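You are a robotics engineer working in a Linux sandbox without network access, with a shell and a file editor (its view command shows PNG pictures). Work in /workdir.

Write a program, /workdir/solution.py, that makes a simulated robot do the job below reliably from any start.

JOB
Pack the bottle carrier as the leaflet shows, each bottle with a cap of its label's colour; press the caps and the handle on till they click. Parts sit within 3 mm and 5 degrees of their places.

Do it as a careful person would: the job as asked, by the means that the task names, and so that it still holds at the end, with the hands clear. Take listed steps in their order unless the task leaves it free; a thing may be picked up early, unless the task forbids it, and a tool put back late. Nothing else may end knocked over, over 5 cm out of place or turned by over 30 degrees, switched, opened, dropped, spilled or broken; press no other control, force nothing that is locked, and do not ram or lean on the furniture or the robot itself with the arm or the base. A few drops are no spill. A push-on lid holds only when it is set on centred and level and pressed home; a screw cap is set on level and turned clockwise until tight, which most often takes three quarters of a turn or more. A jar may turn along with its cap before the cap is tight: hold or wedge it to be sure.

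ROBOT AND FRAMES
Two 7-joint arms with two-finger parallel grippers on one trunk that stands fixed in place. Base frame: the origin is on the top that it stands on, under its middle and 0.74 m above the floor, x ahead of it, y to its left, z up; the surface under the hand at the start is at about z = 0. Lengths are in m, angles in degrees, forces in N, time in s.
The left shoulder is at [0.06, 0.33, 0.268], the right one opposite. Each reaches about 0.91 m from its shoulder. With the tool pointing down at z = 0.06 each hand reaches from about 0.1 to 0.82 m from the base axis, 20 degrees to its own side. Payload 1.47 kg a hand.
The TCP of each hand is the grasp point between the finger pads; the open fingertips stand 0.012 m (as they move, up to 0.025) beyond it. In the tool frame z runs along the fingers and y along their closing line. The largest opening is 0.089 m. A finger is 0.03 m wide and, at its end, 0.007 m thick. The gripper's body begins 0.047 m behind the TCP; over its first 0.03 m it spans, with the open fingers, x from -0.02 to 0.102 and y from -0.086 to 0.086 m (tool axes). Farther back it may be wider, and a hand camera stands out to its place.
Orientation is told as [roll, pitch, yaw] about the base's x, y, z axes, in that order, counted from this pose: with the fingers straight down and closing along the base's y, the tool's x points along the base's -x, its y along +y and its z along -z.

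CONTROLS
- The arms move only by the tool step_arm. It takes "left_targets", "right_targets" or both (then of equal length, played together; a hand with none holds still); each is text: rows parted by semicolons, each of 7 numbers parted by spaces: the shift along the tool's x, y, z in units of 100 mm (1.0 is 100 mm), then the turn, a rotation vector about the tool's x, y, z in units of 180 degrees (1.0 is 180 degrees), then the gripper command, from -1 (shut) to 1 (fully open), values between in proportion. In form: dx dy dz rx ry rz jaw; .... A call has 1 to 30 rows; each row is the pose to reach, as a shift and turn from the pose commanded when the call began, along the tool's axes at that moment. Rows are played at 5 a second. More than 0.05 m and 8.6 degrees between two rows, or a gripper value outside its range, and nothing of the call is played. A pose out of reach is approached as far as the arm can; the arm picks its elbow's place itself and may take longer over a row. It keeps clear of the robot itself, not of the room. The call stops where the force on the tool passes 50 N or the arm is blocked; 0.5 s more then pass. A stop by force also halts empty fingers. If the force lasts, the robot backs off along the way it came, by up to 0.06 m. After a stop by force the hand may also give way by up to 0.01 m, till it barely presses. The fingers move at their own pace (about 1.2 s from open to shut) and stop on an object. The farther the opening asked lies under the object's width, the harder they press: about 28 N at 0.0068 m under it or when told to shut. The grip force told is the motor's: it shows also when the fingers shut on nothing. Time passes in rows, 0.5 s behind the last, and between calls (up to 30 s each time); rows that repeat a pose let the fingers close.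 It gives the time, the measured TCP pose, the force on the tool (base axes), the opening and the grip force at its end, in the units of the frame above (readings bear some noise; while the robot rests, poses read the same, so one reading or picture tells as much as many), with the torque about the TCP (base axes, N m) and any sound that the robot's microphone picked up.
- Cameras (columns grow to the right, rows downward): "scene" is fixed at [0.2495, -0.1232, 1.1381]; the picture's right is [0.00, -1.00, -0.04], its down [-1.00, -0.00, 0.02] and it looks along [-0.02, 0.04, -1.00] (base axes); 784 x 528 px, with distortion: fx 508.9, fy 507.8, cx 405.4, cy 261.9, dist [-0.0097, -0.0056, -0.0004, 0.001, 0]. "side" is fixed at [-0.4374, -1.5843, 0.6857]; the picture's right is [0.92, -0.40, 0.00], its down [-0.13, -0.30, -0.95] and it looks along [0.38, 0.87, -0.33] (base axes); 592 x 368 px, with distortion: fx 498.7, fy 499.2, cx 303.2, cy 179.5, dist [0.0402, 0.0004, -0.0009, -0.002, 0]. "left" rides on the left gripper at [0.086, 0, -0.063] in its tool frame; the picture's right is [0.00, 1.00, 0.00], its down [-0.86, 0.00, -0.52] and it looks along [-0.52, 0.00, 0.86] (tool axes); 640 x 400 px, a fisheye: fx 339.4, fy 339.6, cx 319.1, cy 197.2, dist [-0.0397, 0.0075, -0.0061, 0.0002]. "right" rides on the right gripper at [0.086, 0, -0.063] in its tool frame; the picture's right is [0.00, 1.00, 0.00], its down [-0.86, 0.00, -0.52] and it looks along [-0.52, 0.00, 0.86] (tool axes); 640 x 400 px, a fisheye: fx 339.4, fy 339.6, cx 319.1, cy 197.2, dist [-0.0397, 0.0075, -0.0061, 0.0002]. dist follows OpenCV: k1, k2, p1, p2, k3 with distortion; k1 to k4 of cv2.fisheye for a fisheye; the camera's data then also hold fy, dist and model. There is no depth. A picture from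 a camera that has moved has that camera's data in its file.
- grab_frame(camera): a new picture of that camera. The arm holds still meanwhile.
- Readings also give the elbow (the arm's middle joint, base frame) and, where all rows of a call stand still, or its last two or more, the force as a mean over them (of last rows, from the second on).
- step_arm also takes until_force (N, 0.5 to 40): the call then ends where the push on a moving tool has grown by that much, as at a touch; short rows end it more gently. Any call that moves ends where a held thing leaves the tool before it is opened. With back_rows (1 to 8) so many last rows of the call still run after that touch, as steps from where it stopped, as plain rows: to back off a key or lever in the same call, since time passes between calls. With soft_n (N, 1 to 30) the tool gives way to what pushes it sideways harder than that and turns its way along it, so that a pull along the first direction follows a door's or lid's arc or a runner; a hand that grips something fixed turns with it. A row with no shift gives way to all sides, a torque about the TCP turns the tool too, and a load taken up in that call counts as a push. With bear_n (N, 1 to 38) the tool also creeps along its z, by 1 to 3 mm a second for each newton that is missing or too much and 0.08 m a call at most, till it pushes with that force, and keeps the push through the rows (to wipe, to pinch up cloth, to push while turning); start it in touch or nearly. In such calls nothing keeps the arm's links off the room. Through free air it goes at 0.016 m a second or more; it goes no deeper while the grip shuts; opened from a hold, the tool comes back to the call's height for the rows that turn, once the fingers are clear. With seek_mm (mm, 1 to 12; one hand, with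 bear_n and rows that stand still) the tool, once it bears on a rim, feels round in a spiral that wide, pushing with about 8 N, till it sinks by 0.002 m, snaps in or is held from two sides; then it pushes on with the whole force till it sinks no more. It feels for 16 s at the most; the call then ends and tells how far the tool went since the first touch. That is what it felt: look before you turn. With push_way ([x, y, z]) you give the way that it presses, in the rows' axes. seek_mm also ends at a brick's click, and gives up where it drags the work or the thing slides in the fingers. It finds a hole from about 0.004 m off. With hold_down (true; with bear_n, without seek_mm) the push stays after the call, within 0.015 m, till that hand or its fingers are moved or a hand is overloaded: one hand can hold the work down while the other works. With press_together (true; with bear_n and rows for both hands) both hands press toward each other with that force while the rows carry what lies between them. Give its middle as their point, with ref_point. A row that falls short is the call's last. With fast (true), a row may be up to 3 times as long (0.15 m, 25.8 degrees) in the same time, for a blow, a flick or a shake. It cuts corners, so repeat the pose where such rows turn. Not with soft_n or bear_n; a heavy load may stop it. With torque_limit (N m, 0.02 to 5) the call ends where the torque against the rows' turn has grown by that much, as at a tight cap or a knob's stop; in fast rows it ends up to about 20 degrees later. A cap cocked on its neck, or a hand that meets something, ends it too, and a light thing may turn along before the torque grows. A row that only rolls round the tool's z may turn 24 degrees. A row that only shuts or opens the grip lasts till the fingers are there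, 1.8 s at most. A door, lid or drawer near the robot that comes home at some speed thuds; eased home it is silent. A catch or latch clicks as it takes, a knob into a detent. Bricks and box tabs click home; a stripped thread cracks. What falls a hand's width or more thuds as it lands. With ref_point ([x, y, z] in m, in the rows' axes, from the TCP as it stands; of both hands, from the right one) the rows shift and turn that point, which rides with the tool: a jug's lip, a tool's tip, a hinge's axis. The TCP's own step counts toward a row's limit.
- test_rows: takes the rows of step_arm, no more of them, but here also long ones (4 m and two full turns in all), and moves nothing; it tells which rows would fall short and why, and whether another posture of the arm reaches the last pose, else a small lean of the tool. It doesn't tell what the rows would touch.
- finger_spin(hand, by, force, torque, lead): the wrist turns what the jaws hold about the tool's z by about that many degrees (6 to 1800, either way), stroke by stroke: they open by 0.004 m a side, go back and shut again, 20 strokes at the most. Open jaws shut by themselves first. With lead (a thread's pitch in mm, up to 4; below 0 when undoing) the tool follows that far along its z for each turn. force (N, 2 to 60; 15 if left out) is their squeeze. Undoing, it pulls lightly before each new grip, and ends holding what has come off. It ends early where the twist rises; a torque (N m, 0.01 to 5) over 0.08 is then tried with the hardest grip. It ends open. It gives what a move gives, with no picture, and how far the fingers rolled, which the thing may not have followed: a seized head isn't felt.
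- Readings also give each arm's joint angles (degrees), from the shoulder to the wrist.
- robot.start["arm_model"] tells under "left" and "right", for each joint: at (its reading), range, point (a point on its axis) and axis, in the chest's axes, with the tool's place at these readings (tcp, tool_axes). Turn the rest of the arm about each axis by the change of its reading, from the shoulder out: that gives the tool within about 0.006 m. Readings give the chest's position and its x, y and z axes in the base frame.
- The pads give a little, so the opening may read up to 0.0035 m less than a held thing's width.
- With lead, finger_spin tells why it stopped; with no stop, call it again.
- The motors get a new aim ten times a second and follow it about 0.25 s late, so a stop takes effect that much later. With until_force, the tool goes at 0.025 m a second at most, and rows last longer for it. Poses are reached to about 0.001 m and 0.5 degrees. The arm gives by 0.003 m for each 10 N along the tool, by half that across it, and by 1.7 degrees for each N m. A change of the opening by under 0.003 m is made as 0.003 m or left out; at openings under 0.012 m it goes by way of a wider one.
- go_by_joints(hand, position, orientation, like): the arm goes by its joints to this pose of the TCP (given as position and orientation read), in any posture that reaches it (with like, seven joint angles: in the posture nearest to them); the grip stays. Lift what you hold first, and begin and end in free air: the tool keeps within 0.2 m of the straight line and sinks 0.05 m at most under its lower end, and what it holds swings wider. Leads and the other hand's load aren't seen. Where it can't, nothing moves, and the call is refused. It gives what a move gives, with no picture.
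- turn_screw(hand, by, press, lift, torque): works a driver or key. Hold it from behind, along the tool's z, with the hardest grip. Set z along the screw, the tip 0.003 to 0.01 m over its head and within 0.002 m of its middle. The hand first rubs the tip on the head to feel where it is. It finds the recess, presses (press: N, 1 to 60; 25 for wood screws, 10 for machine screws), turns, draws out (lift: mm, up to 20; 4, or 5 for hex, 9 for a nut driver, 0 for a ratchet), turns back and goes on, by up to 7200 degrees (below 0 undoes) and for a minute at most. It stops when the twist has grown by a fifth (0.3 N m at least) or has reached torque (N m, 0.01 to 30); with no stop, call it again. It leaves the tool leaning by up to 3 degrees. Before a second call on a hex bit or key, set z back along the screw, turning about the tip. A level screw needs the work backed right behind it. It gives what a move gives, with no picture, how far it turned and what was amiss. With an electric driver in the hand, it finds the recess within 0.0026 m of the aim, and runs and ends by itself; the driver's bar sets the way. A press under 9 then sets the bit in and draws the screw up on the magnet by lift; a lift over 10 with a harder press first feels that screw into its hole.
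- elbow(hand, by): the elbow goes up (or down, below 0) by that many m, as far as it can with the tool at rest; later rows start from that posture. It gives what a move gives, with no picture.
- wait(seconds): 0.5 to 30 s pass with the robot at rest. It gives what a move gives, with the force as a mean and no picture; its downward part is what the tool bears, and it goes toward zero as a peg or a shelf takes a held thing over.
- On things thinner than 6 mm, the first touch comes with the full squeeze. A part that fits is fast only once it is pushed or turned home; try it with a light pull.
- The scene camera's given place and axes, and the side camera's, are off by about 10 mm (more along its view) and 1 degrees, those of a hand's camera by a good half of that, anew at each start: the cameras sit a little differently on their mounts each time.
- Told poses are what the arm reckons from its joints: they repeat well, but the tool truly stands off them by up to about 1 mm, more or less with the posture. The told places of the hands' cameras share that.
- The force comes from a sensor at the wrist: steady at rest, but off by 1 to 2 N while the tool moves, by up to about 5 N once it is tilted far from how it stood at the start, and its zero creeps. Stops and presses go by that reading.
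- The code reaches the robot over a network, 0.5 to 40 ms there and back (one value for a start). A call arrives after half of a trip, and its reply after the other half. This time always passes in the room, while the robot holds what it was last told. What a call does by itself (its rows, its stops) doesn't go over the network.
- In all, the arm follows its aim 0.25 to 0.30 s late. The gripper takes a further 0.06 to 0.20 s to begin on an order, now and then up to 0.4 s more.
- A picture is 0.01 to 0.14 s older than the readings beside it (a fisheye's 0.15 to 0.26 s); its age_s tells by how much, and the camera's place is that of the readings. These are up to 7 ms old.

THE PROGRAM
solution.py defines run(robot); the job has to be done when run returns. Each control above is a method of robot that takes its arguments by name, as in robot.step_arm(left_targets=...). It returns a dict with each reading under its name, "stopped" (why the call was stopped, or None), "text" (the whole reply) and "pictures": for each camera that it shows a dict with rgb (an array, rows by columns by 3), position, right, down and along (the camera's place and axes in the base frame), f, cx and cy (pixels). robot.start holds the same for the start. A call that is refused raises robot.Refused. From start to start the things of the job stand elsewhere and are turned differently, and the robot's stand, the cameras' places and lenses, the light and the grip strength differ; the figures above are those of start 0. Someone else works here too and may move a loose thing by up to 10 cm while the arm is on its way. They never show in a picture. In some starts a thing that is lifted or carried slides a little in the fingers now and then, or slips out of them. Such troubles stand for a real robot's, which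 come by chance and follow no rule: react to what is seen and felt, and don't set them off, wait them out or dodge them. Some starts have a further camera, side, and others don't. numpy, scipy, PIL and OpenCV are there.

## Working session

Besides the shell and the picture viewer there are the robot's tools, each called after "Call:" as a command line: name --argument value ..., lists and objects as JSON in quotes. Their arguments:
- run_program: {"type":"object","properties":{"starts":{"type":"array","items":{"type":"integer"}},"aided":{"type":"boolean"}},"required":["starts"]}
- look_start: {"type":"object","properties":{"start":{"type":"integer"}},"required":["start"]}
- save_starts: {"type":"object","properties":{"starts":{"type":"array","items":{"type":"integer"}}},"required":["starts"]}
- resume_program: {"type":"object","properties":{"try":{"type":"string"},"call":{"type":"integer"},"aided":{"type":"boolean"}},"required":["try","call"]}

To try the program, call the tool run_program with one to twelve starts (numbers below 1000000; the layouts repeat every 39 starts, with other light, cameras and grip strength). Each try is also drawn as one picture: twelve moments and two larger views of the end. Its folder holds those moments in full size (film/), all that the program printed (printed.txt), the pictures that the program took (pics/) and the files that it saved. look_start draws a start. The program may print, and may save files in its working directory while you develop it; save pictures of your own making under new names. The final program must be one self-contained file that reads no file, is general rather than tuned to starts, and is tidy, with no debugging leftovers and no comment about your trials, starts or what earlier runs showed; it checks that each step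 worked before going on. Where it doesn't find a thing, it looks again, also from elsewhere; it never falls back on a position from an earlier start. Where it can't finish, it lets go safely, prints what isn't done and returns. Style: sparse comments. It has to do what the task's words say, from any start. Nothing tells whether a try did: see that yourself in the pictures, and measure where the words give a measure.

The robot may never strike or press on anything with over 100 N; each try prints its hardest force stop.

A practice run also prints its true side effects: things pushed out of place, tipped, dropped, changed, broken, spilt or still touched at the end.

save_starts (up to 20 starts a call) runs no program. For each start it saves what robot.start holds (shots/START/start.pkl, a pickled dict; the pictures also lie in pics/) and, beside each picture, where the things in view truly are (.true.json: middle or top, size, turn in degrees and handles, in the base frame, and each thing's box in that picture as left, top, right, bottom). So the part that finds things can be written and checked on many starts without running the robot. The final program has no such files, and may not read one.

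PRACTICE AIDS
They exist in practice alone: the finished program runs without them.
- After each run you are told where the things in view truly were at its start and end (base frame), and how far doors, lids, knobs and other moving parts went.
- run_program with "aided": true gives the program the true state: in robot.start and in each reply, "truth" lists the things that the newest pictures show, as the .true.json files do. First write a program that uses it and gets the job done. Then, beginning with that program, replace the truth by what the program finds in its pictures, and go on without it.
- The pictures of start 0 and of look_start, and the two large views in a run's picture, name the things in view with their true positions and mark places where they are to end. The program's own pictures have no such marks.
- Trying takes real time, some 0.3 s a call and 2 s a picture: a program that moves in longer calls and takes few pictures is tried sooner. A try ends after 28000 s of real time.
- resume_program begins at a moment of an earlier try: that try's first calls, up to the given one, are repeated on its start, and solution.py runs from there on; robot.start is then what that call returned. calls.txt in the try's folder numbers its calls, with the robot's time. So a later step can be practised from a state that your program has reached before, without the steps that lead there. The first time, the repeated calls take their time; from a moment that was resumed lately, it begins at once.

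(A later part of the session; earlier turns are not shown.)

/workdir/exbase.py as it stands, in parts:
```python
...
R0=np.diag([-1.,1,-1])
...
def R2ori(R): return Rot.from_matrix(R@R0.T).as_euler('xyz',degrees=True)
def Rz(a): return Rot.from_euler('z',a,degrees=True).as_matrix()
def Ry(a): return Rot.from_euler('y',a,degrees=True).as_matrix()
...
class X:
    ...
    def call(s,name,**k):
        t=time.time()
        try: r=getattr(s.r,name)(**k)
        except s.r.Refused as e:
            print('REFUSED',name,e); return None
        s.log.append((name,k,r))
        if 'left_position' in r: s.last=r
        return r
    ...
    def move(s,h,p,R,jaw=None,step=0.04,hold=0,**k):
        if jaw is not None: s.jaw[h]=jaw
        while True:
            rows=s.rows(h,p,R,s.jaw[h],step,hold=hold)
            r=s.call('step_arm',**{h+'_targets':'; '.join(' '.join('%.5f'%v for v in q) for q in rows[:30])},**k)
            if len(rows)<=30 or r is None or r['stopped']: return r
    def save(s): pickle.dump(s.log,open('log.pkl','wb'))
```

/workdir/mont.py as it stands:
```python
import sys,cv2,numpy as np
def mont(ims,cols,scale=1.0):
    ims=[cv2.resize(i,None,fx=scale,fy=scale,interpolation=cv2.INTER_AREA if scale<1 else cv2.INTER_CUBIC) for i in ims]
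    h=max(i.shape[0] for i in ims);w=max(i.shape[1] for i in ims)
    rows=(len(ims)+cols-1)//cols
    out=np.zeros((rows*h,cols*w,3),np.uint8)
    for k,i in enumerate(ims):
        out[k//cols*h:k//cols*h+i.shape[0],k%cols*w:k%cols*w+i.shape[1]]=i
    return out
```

```bash
cd /workdir; ls runs/003_start13 runs/003_start13/pics; cat runs/003_start13/calls.txt | cut -c1-200 | head -30; head -c 3500 runs/003_start13/printed.txt; python3 -c "
from mont import *
import glob
f=sorted(glob.glob('runs/003_start13/pics/*right.png'));print(f)
cv2.imwrite('v/a.png',mont([cv2.imread(a) for a in f[1:]],3))
"
```

```text
runs/003_start13:
calls.txt
film
film.png
log.pkl
pics
printed.txt
solution.py

runs/003_start13/pics:
000_left.json
000_left.png
000_right.json
000_right.png
000_scene.json
000_scene.png
000_side.json
000_side.png
001_left.json
001_left.png
006_right.json
006_right.png
008_right.json
008_right.png
010_right.json
010_right.png
013_right.json
013_right.png
015_right.json
015_right.png
018_right.json
018_right.png
020_right.json
020_right.png
022_right.json
022_right.png
024_right.json
024_right.png
027_right.json
027_right.png
029_right.json
029_right.png
031_scene.json
031_scene.png
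1 0.1 s grab_frame
2 2.2 s step_arm
3 4.1 s step_arm
4 6.1 s step_arm
5 6.1 s grab_frame
6 7.9 s step_arm
7 7.9 s grab_frame
8 10.1 s step_arm
9 10.1 s grab_frame
10 12.1 s step_arm
11 12.1 s grab_frame
12 13.9 s step_arm
13 13.9 s grab_frame
14 17.3 s step_arm
15 17.4 s grab_frame
16 18.7 s step_arm
17 18.8 s grab_frame
18 20.8 s step_arm
19 20.8 s grab_frame
20 22.2 s step_arm
21 22.2 s grab_frame
22 24.0 s step_arm
23 24.0 s grab_frame
24 26.2 s step_arm
25 26.2 s grab_frame
26 28.3 s step_arm
27 28.4 s grab_frame
['Refused', 'start']
dict_keys(['stopped', 'text', 'time', 'left_position', 'left_orientation', 'left_wrist_force', 'left_wrist_torque', 'left_finger_gap', 'left_finger_force', 'left_joint angles', 'left_elbow', 'right_position', 'right_orientation', 'right_wrist_force', 'right_wrist_torque', 'right_finger_gap', 'right_finger_force', 'right_joint angles', 'right_elbow', 'chest position', 'chest axes', 'truth', 'pictures', 'arm_model'])
taken dict_keys(['stopped', 'text', 'taken', 'truth', 'pictures'])
time: 2.2
left_position: [0.2997, 0.3501, 0.3498]
left_orientation: [-0.1, 0.0, 0.0]
left_wrist_force: [-0.1, -0.2, -0.2]
left_wrist_torque: [0.04, -0.01, 0.01]
left_finger_gap: 0.0887
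left_finger_force: 0.0
left_joint angles: [38.9, -53.5, -23.9, 133.4, -19.1, 97.1, -158.4]
left_elbow: [-0.088, 0.4759, 0.481]
right_position: [0.5495, -0.3301, 0.3344]
right_orientation: [0.0, 0.0, 0.0]
right_wrist_force: [0.1, 0.0, -0.1]
right_wrist_torque: [0.0, 0.02, 0.0]
right_finger_gap: 0.0887
right_finger_force: 0.1
right_joint angles: [-64.0, 59.8, 112.8, 92.0, -57.1, 108.5, -140.3]
right_elbow: [0.2101, -0.5269, 0.4328]
left joints allow a turn about the tool's z of: [90.0, -360.0]
chest position: [-0.0001, -0.0001, 0.2679]
chest axes: [[1.0, 0.0001, 0.0], [-0.0001, 1.0, 0.0], [0.0, 0.0, 1.0]] dict_keys(['stopped', 'text', 'time', 'left_position', 'left_orientation', 'left_wrist_force', 'left_wrist_torque', 'left_finger_gap', 'left_finger_force', 'left_joint angles', 'left_elbow', 'right_position', 'right_orientation', 'right_wrist_force', 'right_wrist_torque', 'right_finger_gap', 'right_finger_force', 'right_joint angles', 'right_elbow', "left joints allow a turn about the tool's z of", 'chest position', 'chest axes', 'truth', 'pictures']) dict_keys([])
look [ 0.32  -0.111  0.221] [ 0.  31.2  0. ] None [0.3196, -0.1111, 0.2218] [-0.2, 31.4, 0.1] [-51.2, 57.6, 103.2, 119.5, -26.2, 95.5, -109.7] 6.1
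look [ 0.231 -0.111  0.219] [0.  0.2 0. ] None [0.2312, -0.1104, 0.2192] [0.2, 0.0, -0.1] [-69.3, 59.0, 134.8, 149.1, -37.9, 82.2, -90.8] 7.9
look [ 0.238 -0.152  0.237] [-0.   0.2 45. ] None [0.2378, -0.1528, 0.2366] [0.1, 0.6, 44.9] [-65.2, 74.4, 135.3, 148.3, -42.6, 97.8, -131.9] 10.1
look [ 0.272 -0.169  0.237] [ 0.   0.2 83. ] None [0.2712, -0.1687, 0.2372] [-0.5, -0.2, 83.0] [-60.1, 84.2, 132.8, 145.4, -50.4, 107.4, -169.2] 12.1
look [ 0.284 -0.07   0.221] [ 0.  31.2 83. ] None [0.2842, -0.07, 0.2214] [0.2, 31.4, 83.2] [-18.9, 55.1, 102.8, 113.6, -44.7, 116.7, -163.8] 13.9
look [ 0.303 -0.114  0.157] [-0.  21.2 -7. ] None [0.3029, -0.1143, 0.1568] [0.0, 21.2, -6.9] [-60.8, 56.4, 104.4, 136.7, -35.3, 78.5, -102.4] 17.3
look [ 0.291 -0.112  0.226] [-0.  21.2 -7. ] None [0.2909, -0.1121, 0.2264] [0.0, 21.2, -6.9] [-62.5, 56.4, 114.8, 131.8, -28.5, 87.2, -100.2] 18.7
look [ 0.372 -0.272  0.199] [0.  0.2 7. ] None [0.3716, -0.2732, 0.1984] [0.2, 0.4, 6.9] [-88.9, 72.9, 121.0, 142.9, -54.8, 93.6, -126.9] 20.8
look [ 0.408 -0.267  0.139] [0.  0.2 7. ] None [0.4084, -0.2669, 0.1397] [-0.1, 0.2, 6.9] [-83.7, 71.4, 108.1, 141.8, -64.5, 86.3, -126.8] 22.2
look [ 0.461 -0.261  0.131] [ 0.  31.2  7. ] None [0.4608, -0.2614, 0.1314] [-0.2, 31.1, 6.8] [-52.7, 66.1, 87.8, 103.0, -46.4, 106.1, -136.8] 24.0
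look [ 0.418 -0.268  0.168] [-0.  11.2 50. ] None [0.4181, -0.2684, 0.1685] [-0.1, 11.1, 49.7] [-70.7, 71.1, 109.2, 129.7, -60.9, 102.7, -166.8] 26.2
['runs/003_start13/pics/000_right.png', 'runs/003_start13/pics/006_right.png', 'runs/003_start13/pics/008_right.png', 'runs/003_start13/pics/010_right.png', 'runs/003_start13/pics/013_right.png', 'runs/003_start13/pics/015_right.png', 'runs/003_start13/pics/018_right.png', 'runs/003_start13/pics/020_right.png', 'runs/003_start13/pics/022_right.png', 'runs/003_start13/pics/024_right.png', 'runs/003_start13/pics/027_right.png', 'runs/003_start13/pics/029_right.png']
```

View /workdir/v/a.png

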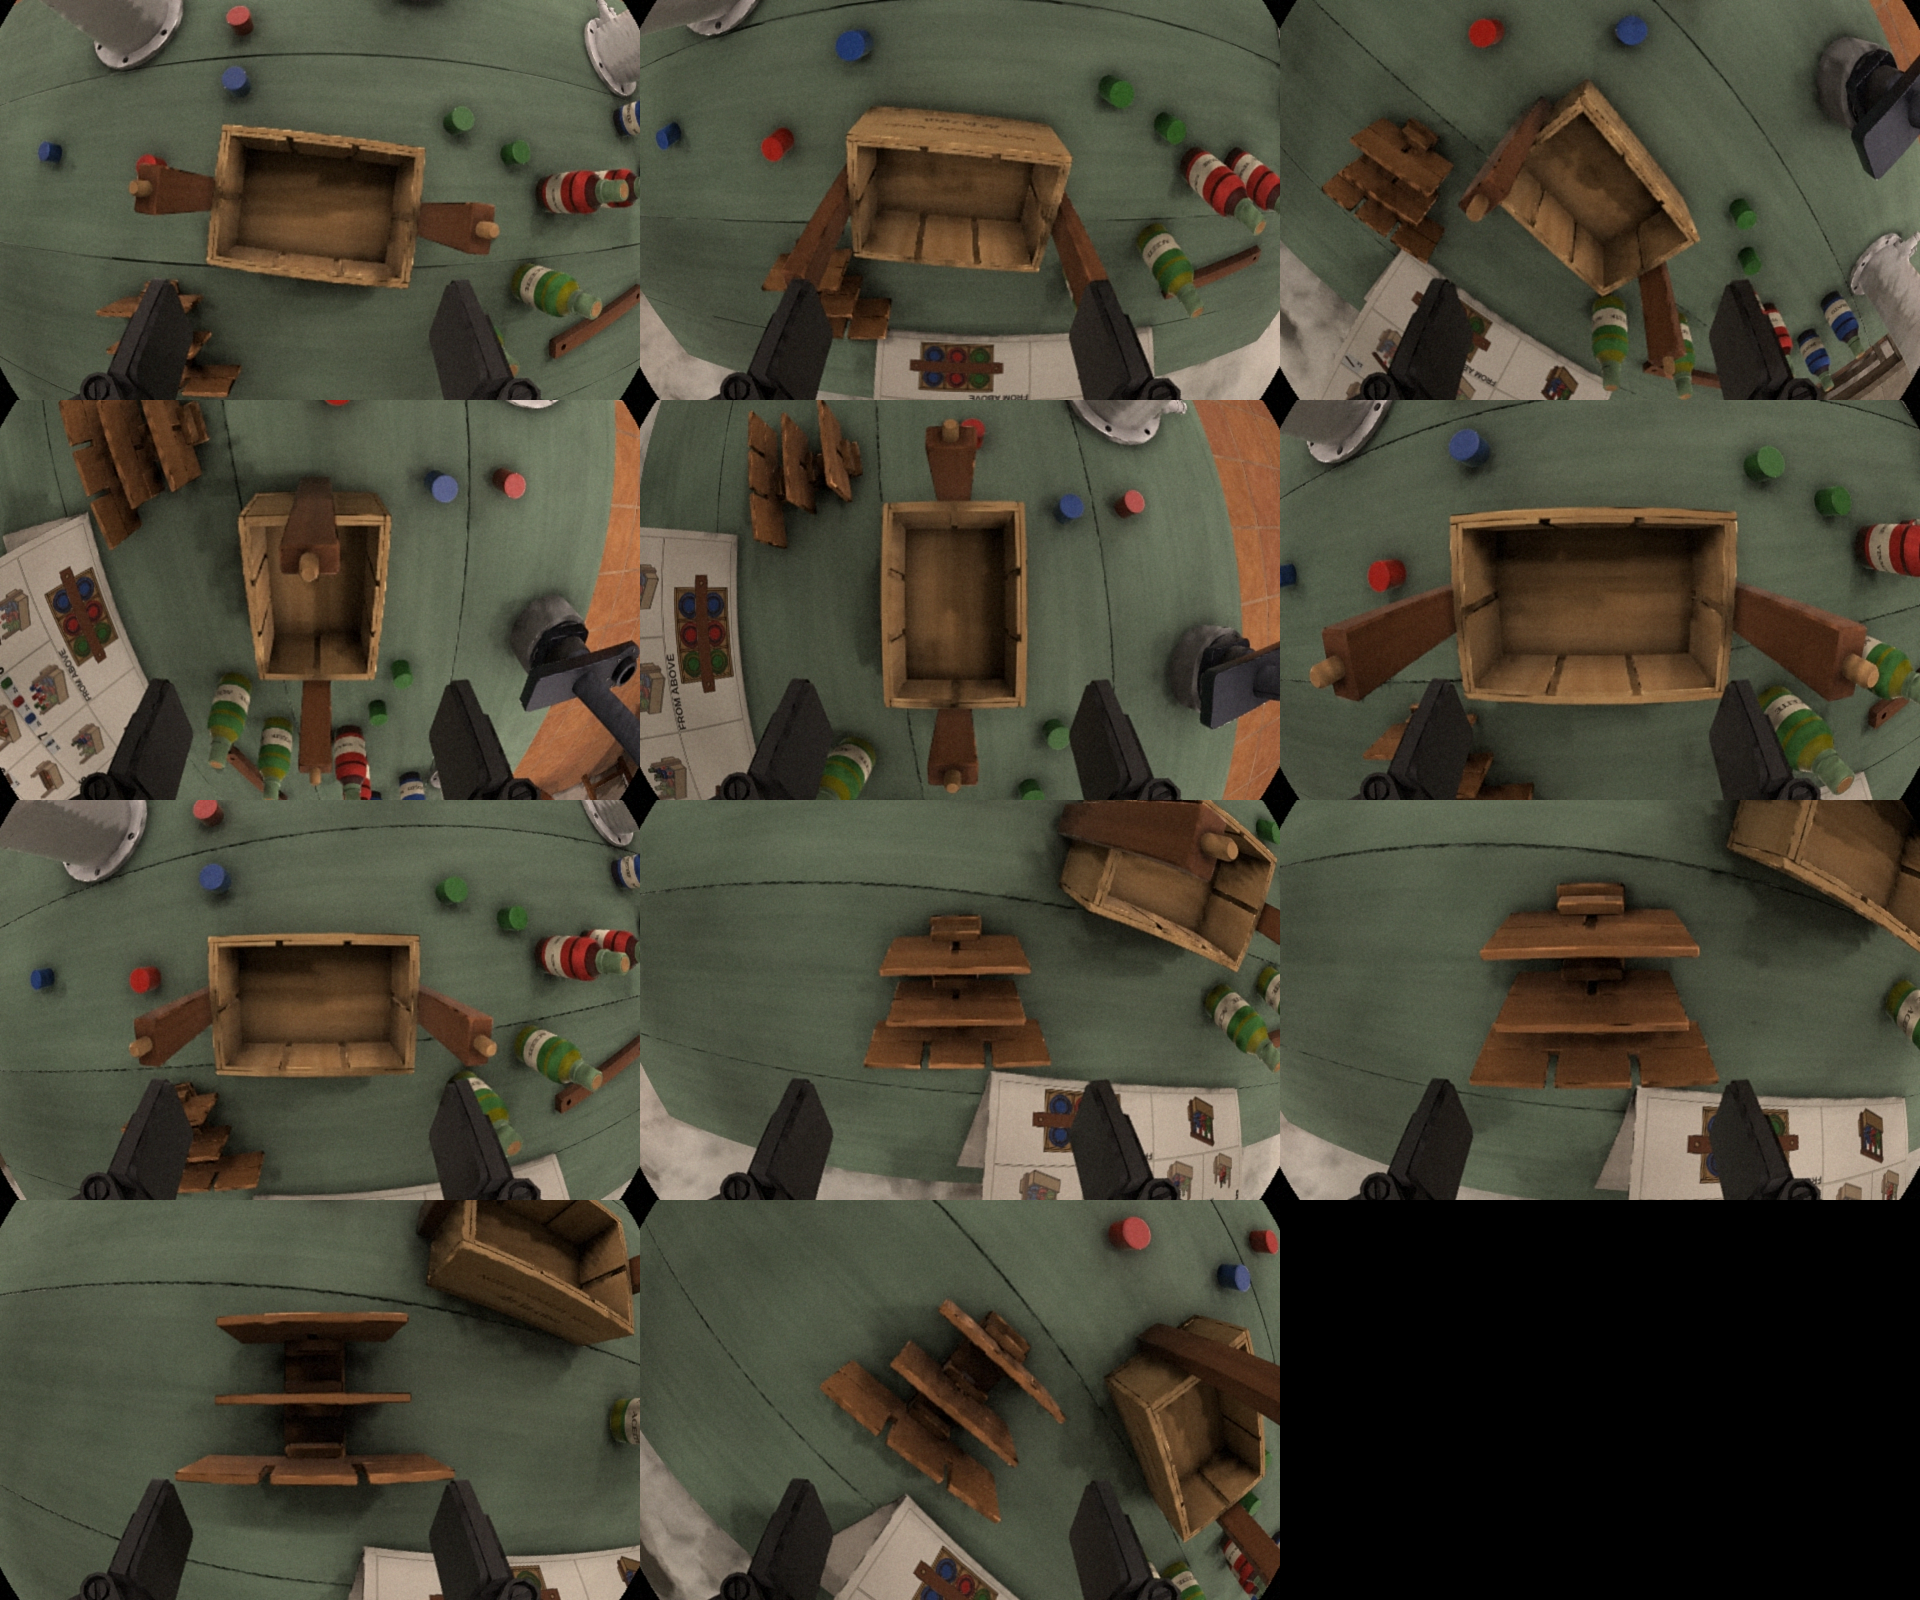

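```bash
cd /workdir; python3 -c "
from mont import *
a=cv2.imread('runs/003_start13/pics/018_right.png')[90:330,10:620]
b=cv2.imread('runs/003_start13/pics/024_right.png')[60:300,120:520]
c=cv2.imread('runs/003_start13/pics/027_right.png')[0:300,160:640]
g=lambda i:(255*(i/255.)**0.7).astype(np.uint8)
cv2.imwrite('v/a.png',mont([g(a),g(b)],1,3))
"
```

```text
(no output)
```

View /workdir/v/a.png

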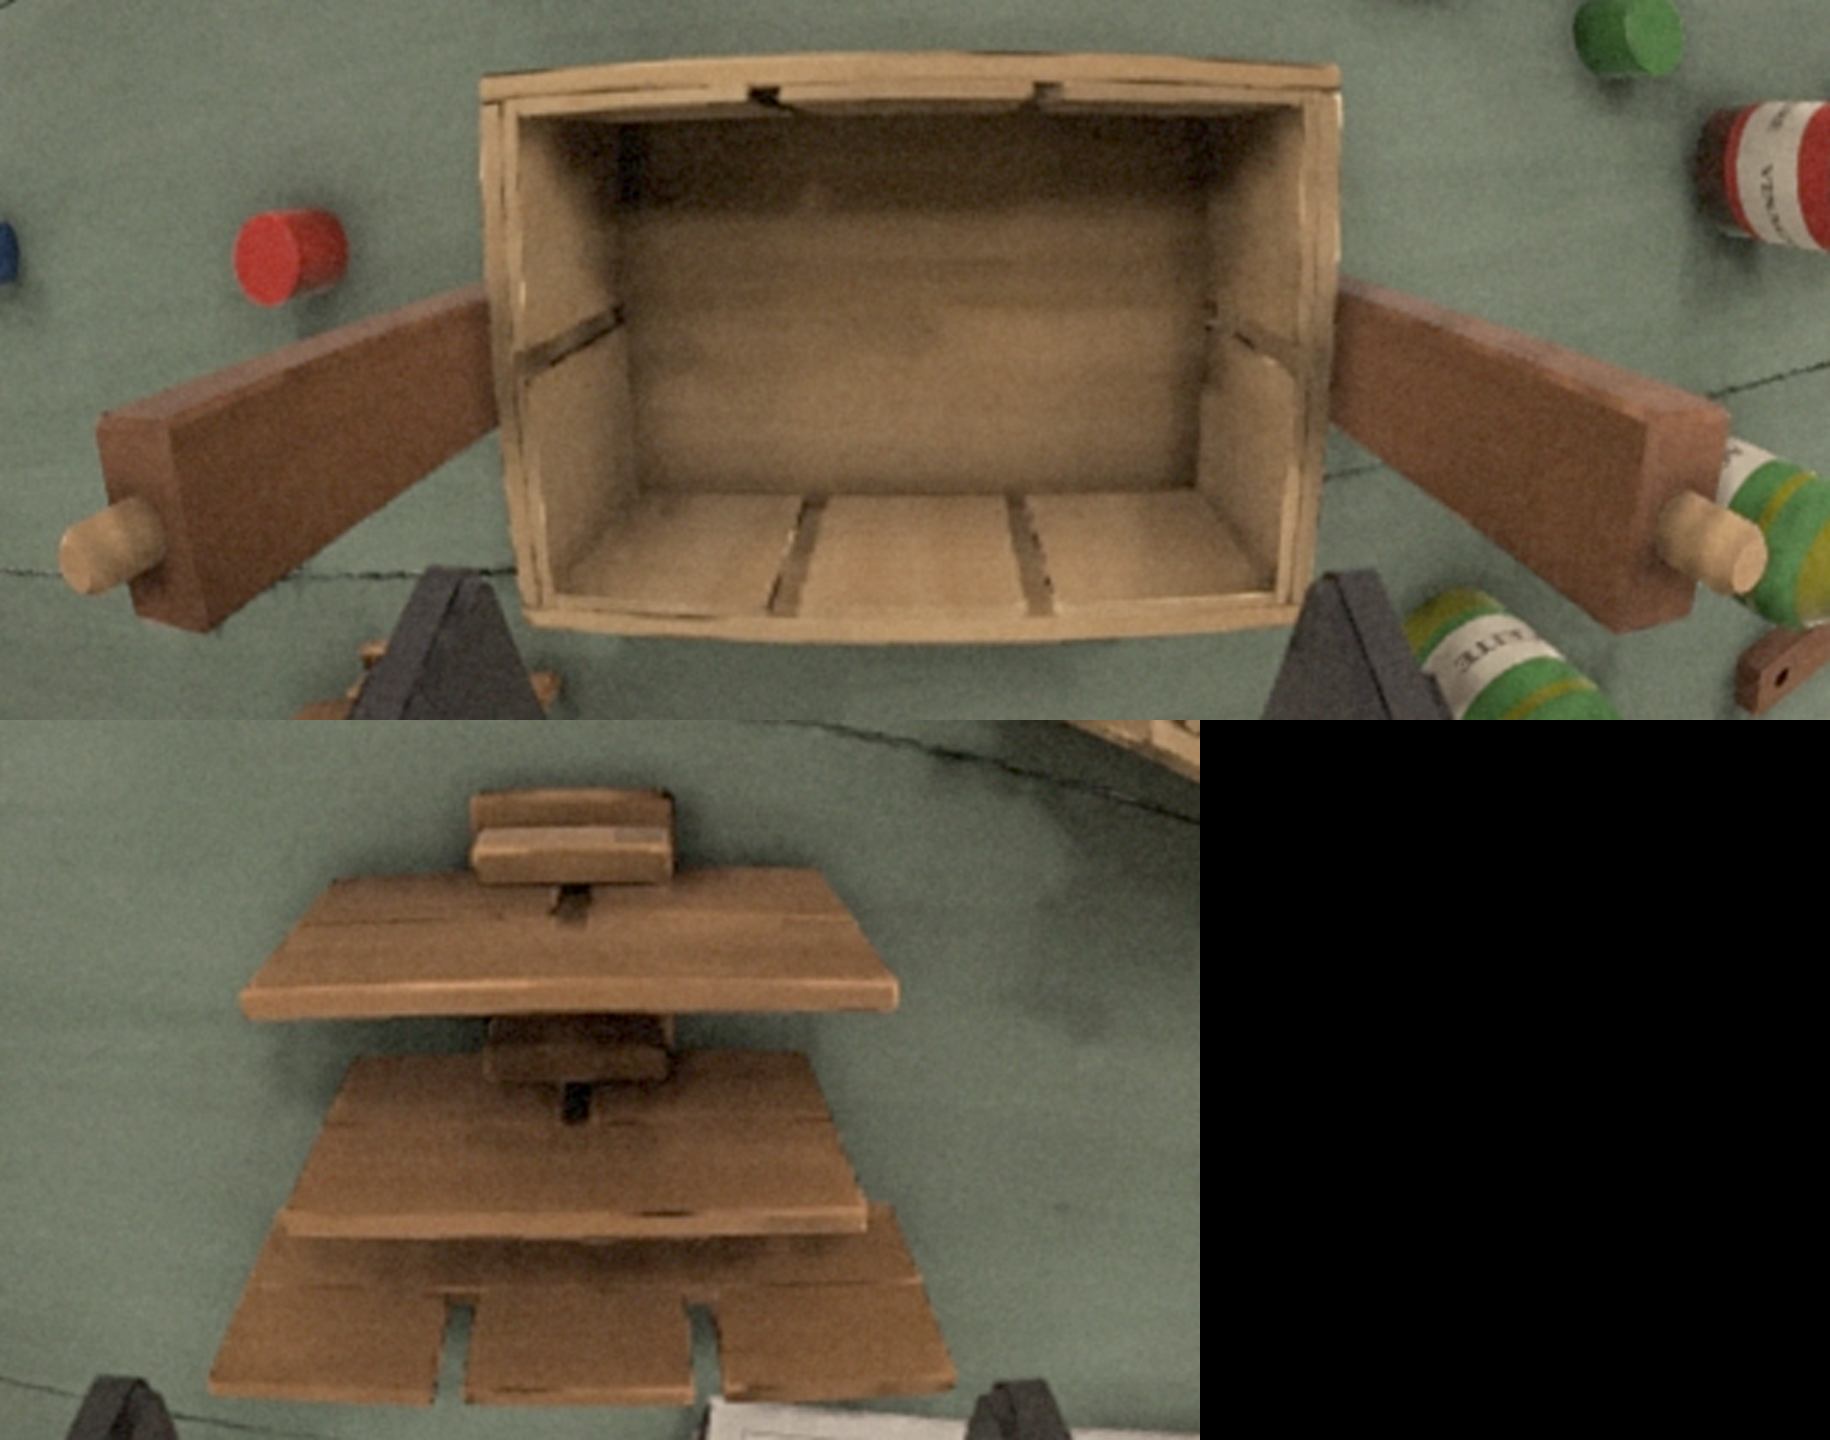

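View /workdir/runs/003_start13/film.png

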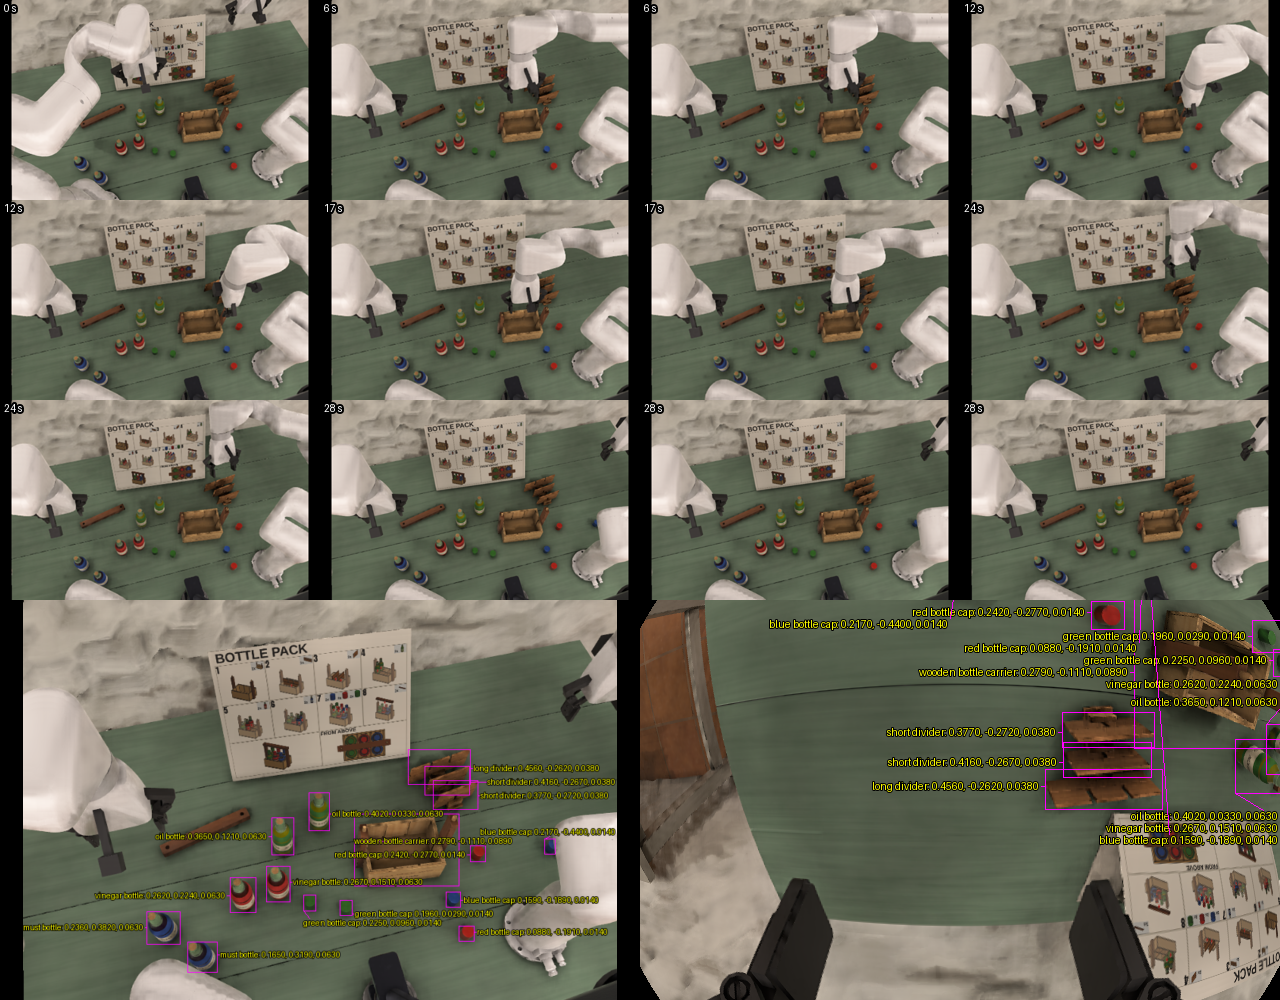

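```bash
cd /workdir; ls . runs; python3 -c "
import pickle
L=pickle.load(open('runs/003_start13/log.pkl','rb'))
for n,k,r in L:
    if n=='grab_frame': 
        c=list(r['pictures'].values())[0]; print({a:b for a,b in c.items() if a!='rgb'})
    elif n=='step_arm': print(r['right_position'],r['right_orientation'],r['right_joint angles'])
print(L[-3][2]['truth'][:2])
"; python3 --version; pip list 2>/dev/null | head -40; free -g
```

```text
.:
cam.py
ex1.py
exbase.py
mont.py
pics
runs
shots
solution.py
start0
v

runs:
003_start13
{'position': array([0.2917, 0.1021, 0.3987]), 'right': array([ 0.0012,  1.    , -0.001 ]), 'down': array([ 8.558e-01, -5.000e-04,  5.173e-01]), 'along': array([ 0.5173, -0.0014, -0.8558]), 'f': 339.4, 'cx': 319.1, 'cy': 197.2, 'fy': 339.6, 'dist': array([-0.0397,  0.0075, -0.0061,  0.0002]), 'model': 'fisheye', 'age_s': 0.203}
[0.5495, -0.3301, 0.3344] [0.0, 0.0, 0.0] [-64.0, 59.8, 112.8, 92.0, -57.1, 108.5, -140.3]
[0.35, -0.25, 0.3301] [0.0, -0.1, -0.1] [-81.4, 66.2, 136.9, 127.0, -40.9, 106.9, -116.2]
[0.3196, -0.1111, 0.2218] [-0.2, 31.4, 0.1] [-51.2, 57.6, 103.2, 119.5, -26.2, 95.5, -109.7]
{'position': array([ 0.2779, -0.1108,  0.3214]), 'right': array([-0.0031,  1.    , -0.0027]), 'down': array([ 1.    ,  0.0031, -0.0034]), 'along': array([-0.0034, -0.0027, -1.    ]), 'f': 339.4, 'cx': 319.1, 'cy': 197.2, 'fy': 339.6, 'dist': array([-0.0397,  0.0075, -0.0061,  0.0002]), 'model': 'fisheye', 'age_s': 0.231}
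[0.2312, -0.1104, 0.2192] [0.2, 0.0, -0.1] [-69.3, 59.0, 134.8, 149.1, -37.9, 82.2, -90.8]
{'position': array([ 0.1439, -0.1102,  0.283 ]), 'right': array([0.0023, 1.    , 0.0021]), 'down': array([ 0.8554, -0.003 ,  0.518 ]), 'along': array([ 5.180e-01,  7.000e-04, -8.554e-01]), 'f': 339.4, 'cx': 319.1, 'cy': 197.2, 'fy': 339.6, 'dist': array([-0.0397,  0.0075, -0.0061,  0.0002]), 'model': 'fisheye', 'age_s': 0.246}
[0.2378, -0.1528, 0.2366] [0.1, 0.6, 44.9] [-65.2, 74.4, 135.3, 148.3, -42.6, 97.8, -131.9]
{'position': array([ 0.1764, -0.2129,  0.3014]), 'right': array([-0.7054,  0.7088,  0.0013]), 'down': array([0.6111, 0.6072, 0.5078]), 'along': array([ 0.3591,  0.3591, -0.8615]), 'f': 339.4, 'cx': 319.1, 'cy': 197.2, 'fy': 339.6, 'dist': array([-0.0397,  0.0075, -0.0061,  0.0002]), 'model': 'fisheye', 'age_s': 0.228}
[0.2712, -0.1687, 0.2372] [-0.5, -0.2, 83.0] [-60.1, 84.2, 132.8, 145.4, -50.4, 107.4, -169.2]
{'position': array([ 0.2592, -0.2543,  0.3007]), 'right': array([-0.9925,  0.122 , -0.0086]), 'down': array([0.0998, 0.8488, 0.5192]), 'along': array([ 0.0707,  0.5145, -0.8546]), 'f': 339.4, 'cx': 319.1, 'cy': 197.2, 'fy': 339.6, 'dist': array([-0.0397,  0.0075, -0.0061,  0.0002]), 'model': 'fisheye', 'age_s': 0.244}
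[0.2842, -0.07, 0.2214] [0.2, 31.4, 83.2] [-18.9, 55.1, 102.8, 113.6, -44.7, 116.7, -163.8]
{'position': array([ 0.2786, -0.1103,  0.3209]), 'right': array([-0.9927,  0.1205,  0.0023]), 'down': array([ 0.1205,  0.9927, -0.0044]), 'along': array([-0.0028, -0.004 , -1.    ]), 'f': 339.4, 'cx': 319.1, 'cy': 197.2, 'fy': 339.6, 'dist': array([-0.0397,  0.0075, -0.0061,  0.0002]), 'model': 'fisheye', 'age_s': 0.226}
[0.3029, -0.1143, 0.1568] [0.0, 21.2, -6.9] [-60.8, 56.4, 104.4, 136.7, -35.3, 78.5, -102.4]
{'position': array([ 0.2448, -0.1072,  0.2475]), 'right': array([1.211e-01, 9.927e-01, 2.000e-04]), 'down': array([ 0.9776, -0.1193,  0.1735]), 'along': array([ 0.1722, -0.0208, -0.9849]), 'f': 339.4, 'cx': 319.1, 'cy': 197.2, 'fy': 339.6, 'dist': array([-0.0397,  0.0075, -0.0061,  0.0002]), 'model': 'fisheye', 'age_s': 0.245}
[0.2909, -0.1121, 0.2264] [0.0, 21.2, -6.9] [-62.5, 56.4, 114.8, 131.8, -28.5, 87.2, -100.2]
{'position': array([ 0.2329, -0.105 ,  0.317 ]), 'right': array([1.206e-01, 9.927e-01, 2.000e-04]), 'down': array([ 0.9776, -0.1188,  0.1736]), 'along': array([ 0.1724, -0.0207, -0.9848]), 'f': 339.4, 'cx': 319.1, 'cy': 197.2, 'fy': 339.6, 'dist': array([-0.0397,  0.0075, -0.0061,  0.0002]), 'model': 'fisheye', 'age_s': 0.226}
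[0.3716, -0.2732, 0.1984] [0.2, 0.4, 6.9] [-88.9, 72.9, 121.0, 142.9, -54.8, 93.6, -126.9]
{'position': array([ 0.2856, -0.2835,  0.2628]), 'right': array([-0.1196,  0.9928,  0.0023]), 'down': array([0.8528, 0.1015, 0.5124]), 'along': array([ 0.5084,  0.0632, -0.8588]), 'f': 339.4, 'cx': 319.1, 'cy': 197.2, 'fy': 339.6, 'dist': array([-0.0397,  0.0075, -0.0061,  0.0002]), 'model': 'fisheye', 'age_s': 0.241}
[0.4084, -0.2669, 0.1397] [-0.1, 0.2, 6.9] [-83.7, 71.4, 108.1, 141.8, -64.5, 86.3, -126.8]
{'position': array([ 0.3221, -0.2766,  0.2038]), 'right': array([-0.1201,  0.9927, -0.0035]), 'down': array([0.8506, 0.1048, 0.5154]), 'along': array([ 0.512 ,  0.059 , -0.8569]), 'f': 339.4, 'cx': 319.1, 'cy': 197.2, 'fy': 339.6, 'dist': array([-0.0397,  0.0075, -0.0061,  0.0002]), 'model': 'fisheye', 'age_s': 0.222}
[0.4608, -0.2614, 0.1314] [-0.2, 31.1, 6.8] [-52.7, 66.1, 87.8, 103.0, -46.4, 106.1, -136.8]
{'position': array([ 0.4188, -0.2657,  0.231 ]), 'right': array([-0.1196,  0.9928, -0.0036]), 'down': array([0.9928, 0.1196, 0.0017]), 'along': array([ 0.0021, -0.0033, -1.    ]), 'f': 339.4, 'cx': 319.1, 'cy': 197.2, 'fy': 339.6, 'dist': array([-0.0397,  0.0075, -0.0061,  0.0002]), 'model': 'fisheye', 'age_s': 0.237}
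[0.4181, -0.2684, 0.1685] [-0.1, 11.1, 49.7] [-70.7, 71.1, 109.2, 129.7, -60.9, 102.7, -166.8]
{'position': array([ 0.3701, -0.3233,  0.2477]), 'right': array([-0.7635,  0.6458, -0.0031]), 'down': array([0.6061, 0.7182, 0.3418]), 'along': array([ 0.223 ,  0.2591, -0.9398]), 'f': 339.4, 'cx': 319.1, 'cy': 197.2, 'fy': 339.6, 'dist': array([-0.0397,  0.0075, -0.0061,  0.0002]), 'model': 'fisheye', 'age_s': 0.22}
[0.351, -0.4508, 0.3305] [0.1, 0.2, 0.2] [-106.1, 74.9, 136.0, 123.2, -48.1, 116.2, -146.6]
{'position': array([-0.091 ,  0.145 ,  1.0623]), 'right': array([-0.2656, -0.9641,  0.    ]), 'down': array([-0.8441,  0.2326, -0.483 ]), 'along': array([ 0.4657, -0.1283, -0.8756]), 'f': 698.7, 'cx': 405.4, 'cy': 261.9, 'fy': 697.2, 'dist': array([-0.0097, -0.0056, -0.0004,  0.001 ,  0.    ]), 'model': 'radial', 'age_s': 0.064}
[{'name': 'wooden bottle carrier', 'centre': [0.279, -0.111, 0.089], 'size': [0.186, 0.109, 0.178], 'yaw': -97.0, 'tilt': 0, 'foot_top_z': [0.0, 0.178]}, {'name': 'long divider', 'centre': [0.456, -0.262, 0.038], 'size': [0.147, 0.005, 0.06], 'yaw': -83.0, 'tilt': 0, 'foot_top_z': [0.008, 0.068]}]
Python 3.13.15
               total        used        free      shared  buff/cache   available
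Mem:               3           0           3           0           0           3
Swap:              0           0           0
```

```bash
cd /workdir; cat > ex2.py <<'E'
def run(robot):
    x=X(robot)
    def look(h,target,dist,az,el,jaw=None):
        R=Rz(az)@R0@Ry(-(90-el)+31.2)
        al=R@np.array([-0.518,0,0.855])
        cam=np.array(target)-al*dist
        p=cam-R@np.array([0.086,0,-0.063])
        r=x.move(h,p,R,hold=3,jaw=jaw)
        print('look',np.round(p,3),np.round(R2ori(R),1),r['stopped'],r[h+'_position'],r[h+'_orientation'],r[h+'_joint angles'],r['time'])
        x.call('grab_frame',camera=h)
    x.move('right',[0.35,-0.45,0.33],R0)
    x.move('left',[0.3,0.25,0.35],R0)
    H=[0.40,0.30,0.01]
    look('left',H,0.35,0,70)
    look('left',H,0.2,20,75)
    look('left',H,0.2,20,59)
    look('left',H,0.2,50,59)
    B=[0.267,0.151,0.07]
    look('left',B,0.25,0,59)
    look('left',B,0.18,0,59)
    look('left',B,0.22,0,35)
    look('left',B,0.18,30,80)
    look('left',[0.402,0.033,0.07],0.18,0,59)
    look('left',[0.402,0.033,0.07],0.25,0,59)
    C=[0.279,-0.111,0.06]
    look('left',C,0.3,0,59)
    look('left',C,0.22,-7,80)
    look('left',C,0.26,-50,59)
    look('left',C,0.26,-97,80)
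    look('left',C,0.26,-140,70)
    look('left',C,0.26,-180,75)
    x.move('left',[0.25,0.1,0.35],Rz(-90)@R0)
    x.move('left',[0.3,0.15,0.35],Rz(-45)@R0)
    for j in (1,0.5,0,-0.5,-1):
        x.move('left',[0.3,0.15,0.25],Rz(0)@R0,jaw=j,hold=8)
        x.call('grab_frame',camera='left')
    # the right camera looks at the left gripper
    x.move('left',[0.3,0.15,0.25],Rz(90)@R0,jaw=1,hold=8)
    G=[0.3,0.15,0.31]
    look('right',G,0.36,90,10)
    x.move('left',[0.3,0.15,0.25],Rz(0)@R0,jaw=1,hold=2);x.call('grab_frame',camera='right')
    x.move('left',[0.3,0.15,0.25],Rz(-90)@R0,jaw=1,hold=2);x.call('grab_frame',camera='right')
    for j in (0,-0.5,-1):
        x.move('left',[0.3,0.15,0.25],Rz(-90)@R0,jaw=j,hold=8);x.call('grab_frame',camera='right')
    x.move('left',[0.3,0.15,0.25],Rz(-180)@R0,jaw=-1,hold=2);x.call('grab_frame',camera='right')
    x.call('grab_frame',camera='scene');x.call('grab_frame',camera='side')
    x.save()
E
cat exbase.py ex2.py > solution.py; python3 -c "
from mont import *
cv2.imwrite('v/a.png',mont([cv2.imread(f'shots/{s}/pics/000_side.png') for s in (10,33,38,17,26,3)],2,1.3))
"
```

```text
(no output)
```

Call:
run_program --starts '[13]'

```text
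start 13: the program ran to its end; ended at 76 s after 63 calls; force stops 0; side effects: none; picture: runs/004_start13/film.png
truly, at the start (base frame, m): wooden bottle carrier middle [0.279, -0.111, 0.089], turned -97.0 degrees; long divider middle [0.456, -0.262, 0.038], turned -83.0 degrees; short divider middle [0.377, -0.272, 0.038], turned -83.0 degrees; short divider middle [0.416, -0.267, 0.038], turned -83.0 degrees; oil bottle middle [0.402, 0.033, 0.063], turned 147.0 degrees; oil bottle middle [0.365, 0.121, 0.063], turned -161.0 degrees; vinegar bottle middle [0.262, 0.224, 0.063], turned -3.0 degrees; vinegar bottle middle [0.267, 0.151, 0.063], turned -83.0 degrees; must bottle middle [0.165, 0.319, 0.063], turned -21.0 degrees; must bottle middle [0.236, 0.382, 0.063], turned -105.0 degrees; green bottle cap middle [0.196, 0.029, 0.014], turned -19.0 degrees; green bottle cap middle [0.225, 0.096, 0.014], turned -103.0 degrees; red bottle cap middle [0.088, -0.191, 0.014], turned -109.0 degrees; red bottle cap middle [0.242, -0.277, 0.014], turned -89.0 degrees; blue bottle cap middle [0.217, -0.44, 0.014], turned 51.0 degrees; blue bottle cap middle [0.159, -0.189, 0.014], turned 106.0 degrees
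truly, at the end (base frame, m): wooden bottle carrier middle [0.279, -0.111, 0.089], turned -97.0 degrees; long divider middle [0.456, -0.262, 0.038], turned -83.0 degrees; short divider middle [0.377, -0.272, 0.038], turned -83.0 degrees; short divider middle [0.416, -0.267, 0.038], turned -83.0 degrees; oil bottle middle [0.402, 0.033, 0.063], turned 147.0 degrees; oil bottle middle [0.365, 0.121, 0.063], turned -161.0 degrees; vinegar bottle middle [0.262, 0.224, 0.063], turned -3.0 degrees; vinegar bottle middle [0.267, 0.151, 0.063], turned -83.0 degrees; must bottle middle [0.165, 0.319, 0.063], turned -21.0 degrees; must bottle middle [0.236, 0.382, 0.063], turned -105.0 degrees; green bottle cap middle [0.196, 0.029, 0.014], turned -19.0 degrees; green bottle cap middle [0.225, 0.096, 0.014], turned -103.0 degrees; red bottle cap middle [0.088, -0.191, 0.014], turned -109.0 degrees; red bottle cap middle [0.242, -0.277, 0.014], turned -89.0 degrees; blue bottle cap middle [0.159, -0.189, 0.014], turned 106.0 degrees; carrier handle middle [0.437, 0.278, 0.008], turned 103.0 degrees
look [0.352 0.3   0.26 ] [ 0.  11.2  0. ] None [0.3522, 0.3005, 0.2611] [-0.1, 11.1, -0.1] [45.1, -32.2, -32.7, 134.5, -13.3, 84.5, -159.4] 5.5
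look [0.412 0.305 0.119] [ 0.  16.2 20. ] None [0.4122, 0.3049, 0.1185] [0.3, 16.1, 20.0] [46.7, -1.8, -45.6, 136.0, 4.8, 60.4, -161.7] 7.5
look [0.384 0.294 0.118] [ 0.   0.2 20. ] None [0.3838, 0.2934, 0.1178] [-0.1, 0.6, 19.9] [41.6, -21.4, -36.4, 154.1, -17.3, 45.2, -140.5] 9.1
look [0.389 0.287 0.118] [-0.   0.2 50. ] None [0.3896, 0.287, 0.1187] [-0.1, 0.0, 50.0] [37.0, -19.0, -30.4, 153.5, -13.7, 43.9, -112.1] 11.1
look [0.224 0.151 0.221] [0.  0.2 0. ] None [0.224, 0.1503, 0.2203] [0.0, 0.2, 0.3] [60.2, -48.5, -10.6, 156.3, -8.1, 72.0, -124.1] 13.7
look [0.26  0.151 0.161] [0.  0.2 0. ] None [0.2604, 0.151, 0.1611] [0.1, 0.0, -0.2] [58.3, -38.6, -16.4, 160.6, -12.1, 57.5, -128.3] 15.3
look [0.191 0.151 0.173] [  0.  -23.8   0. ] None [0.1908, 0.1516, 0.1729] [-0.1, -23.8, 0.1] [65.2, -66.0, 11.2, 175.5, -13.7, 62.6, -103.9] 17.1
look [0.29  0.164 0.157] [-0.  21.2 30. ] None [0.29, 0.164, 0.1576] [0.2, 21.3, 30.2] [56.0, -25.4, -31.7, 150.5, 5.6, 63.2, -124.7] 19.7
look [0.395 0.033 0.161] [0.  0.2 0. ] None [0.3943, 0.0323, 0.1614] [-0.1, 0.1, -0.2] [66.3, 0.6, -24.7, 127.9, 0.5, 51.5, -138.9] 21.9
look [0.359 0.033 0.221] [0.  0.2 0. ] None [0.3591, 0.0332, 0.2208] [-0.2, 0.3, 0.3] [67.1, -9.2, -21.5, 127.5, -3.4, 61.2, -132.2] 23.6
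look [ 0.21  -0.111  0.254] [0.  0.2 0. ] None [0.21, -0.1107, 0.2528] [0.2, 0.1, -0.2] [76.9, -1.5, -5.6, 114.4, -0.1, 67.3, -108.9] 26.0
look [ 0.298 -0.113  0.187] [-0.  21.2 -7. ] None [0.2983, -0.1133, 0.1869] [-0.2, 21.2, -7.0] [67.6, 19.9, -15.0, 98.1, 20.6, 78.6, -141.1] 27.8
look [ 0.248 -0.074  0.219] [  0.    0.2 -50. ] None [0.248, -0.0743, 0.2196] [0.2, 0.2, -50.0] [73.6, -3.7, -8.3, 122.5, -0.7, 61.4, -164.4] 30.2
look [ 0.278 -0.123  0.226] [  0.   21.2 -97. ] None [0.2778, -0.1228, 0.2264] [-0.2, 21.3, -97.1] [17.9, 59.2, 90.4, 82.0, -57.6, 115.6, -175.3] 33.5
look [ 0.292 -0.1    0.226] [   0.    11.2 -140. ] None [0.2804, -0.1184, 0.226] [-1.1, 18.9, -106.5] [23.2, 87.4, 120.8, 85.1, -87.1, 139.7, -175.5] 34.5
look [ 0.281 -0.111  0.227] [   0.    16.2 -180. ] None [0.2809, -0.1183, 0.226] [-0.9, 19.1, -106.4] [23.2, 87.3, 120.7, 84.9, -87.2, 139.8, -175.6] 35.4
look [ 0.3   -0.1    0.396] [ -0.  -48.8  90. ] None [0.3002, -0.1006, 0.3964] [0.2, -48.9, 89.8] [-50.4, 108.7, 145.8, 140.4, -58.4, 89.6, -175.2] 60.5
```

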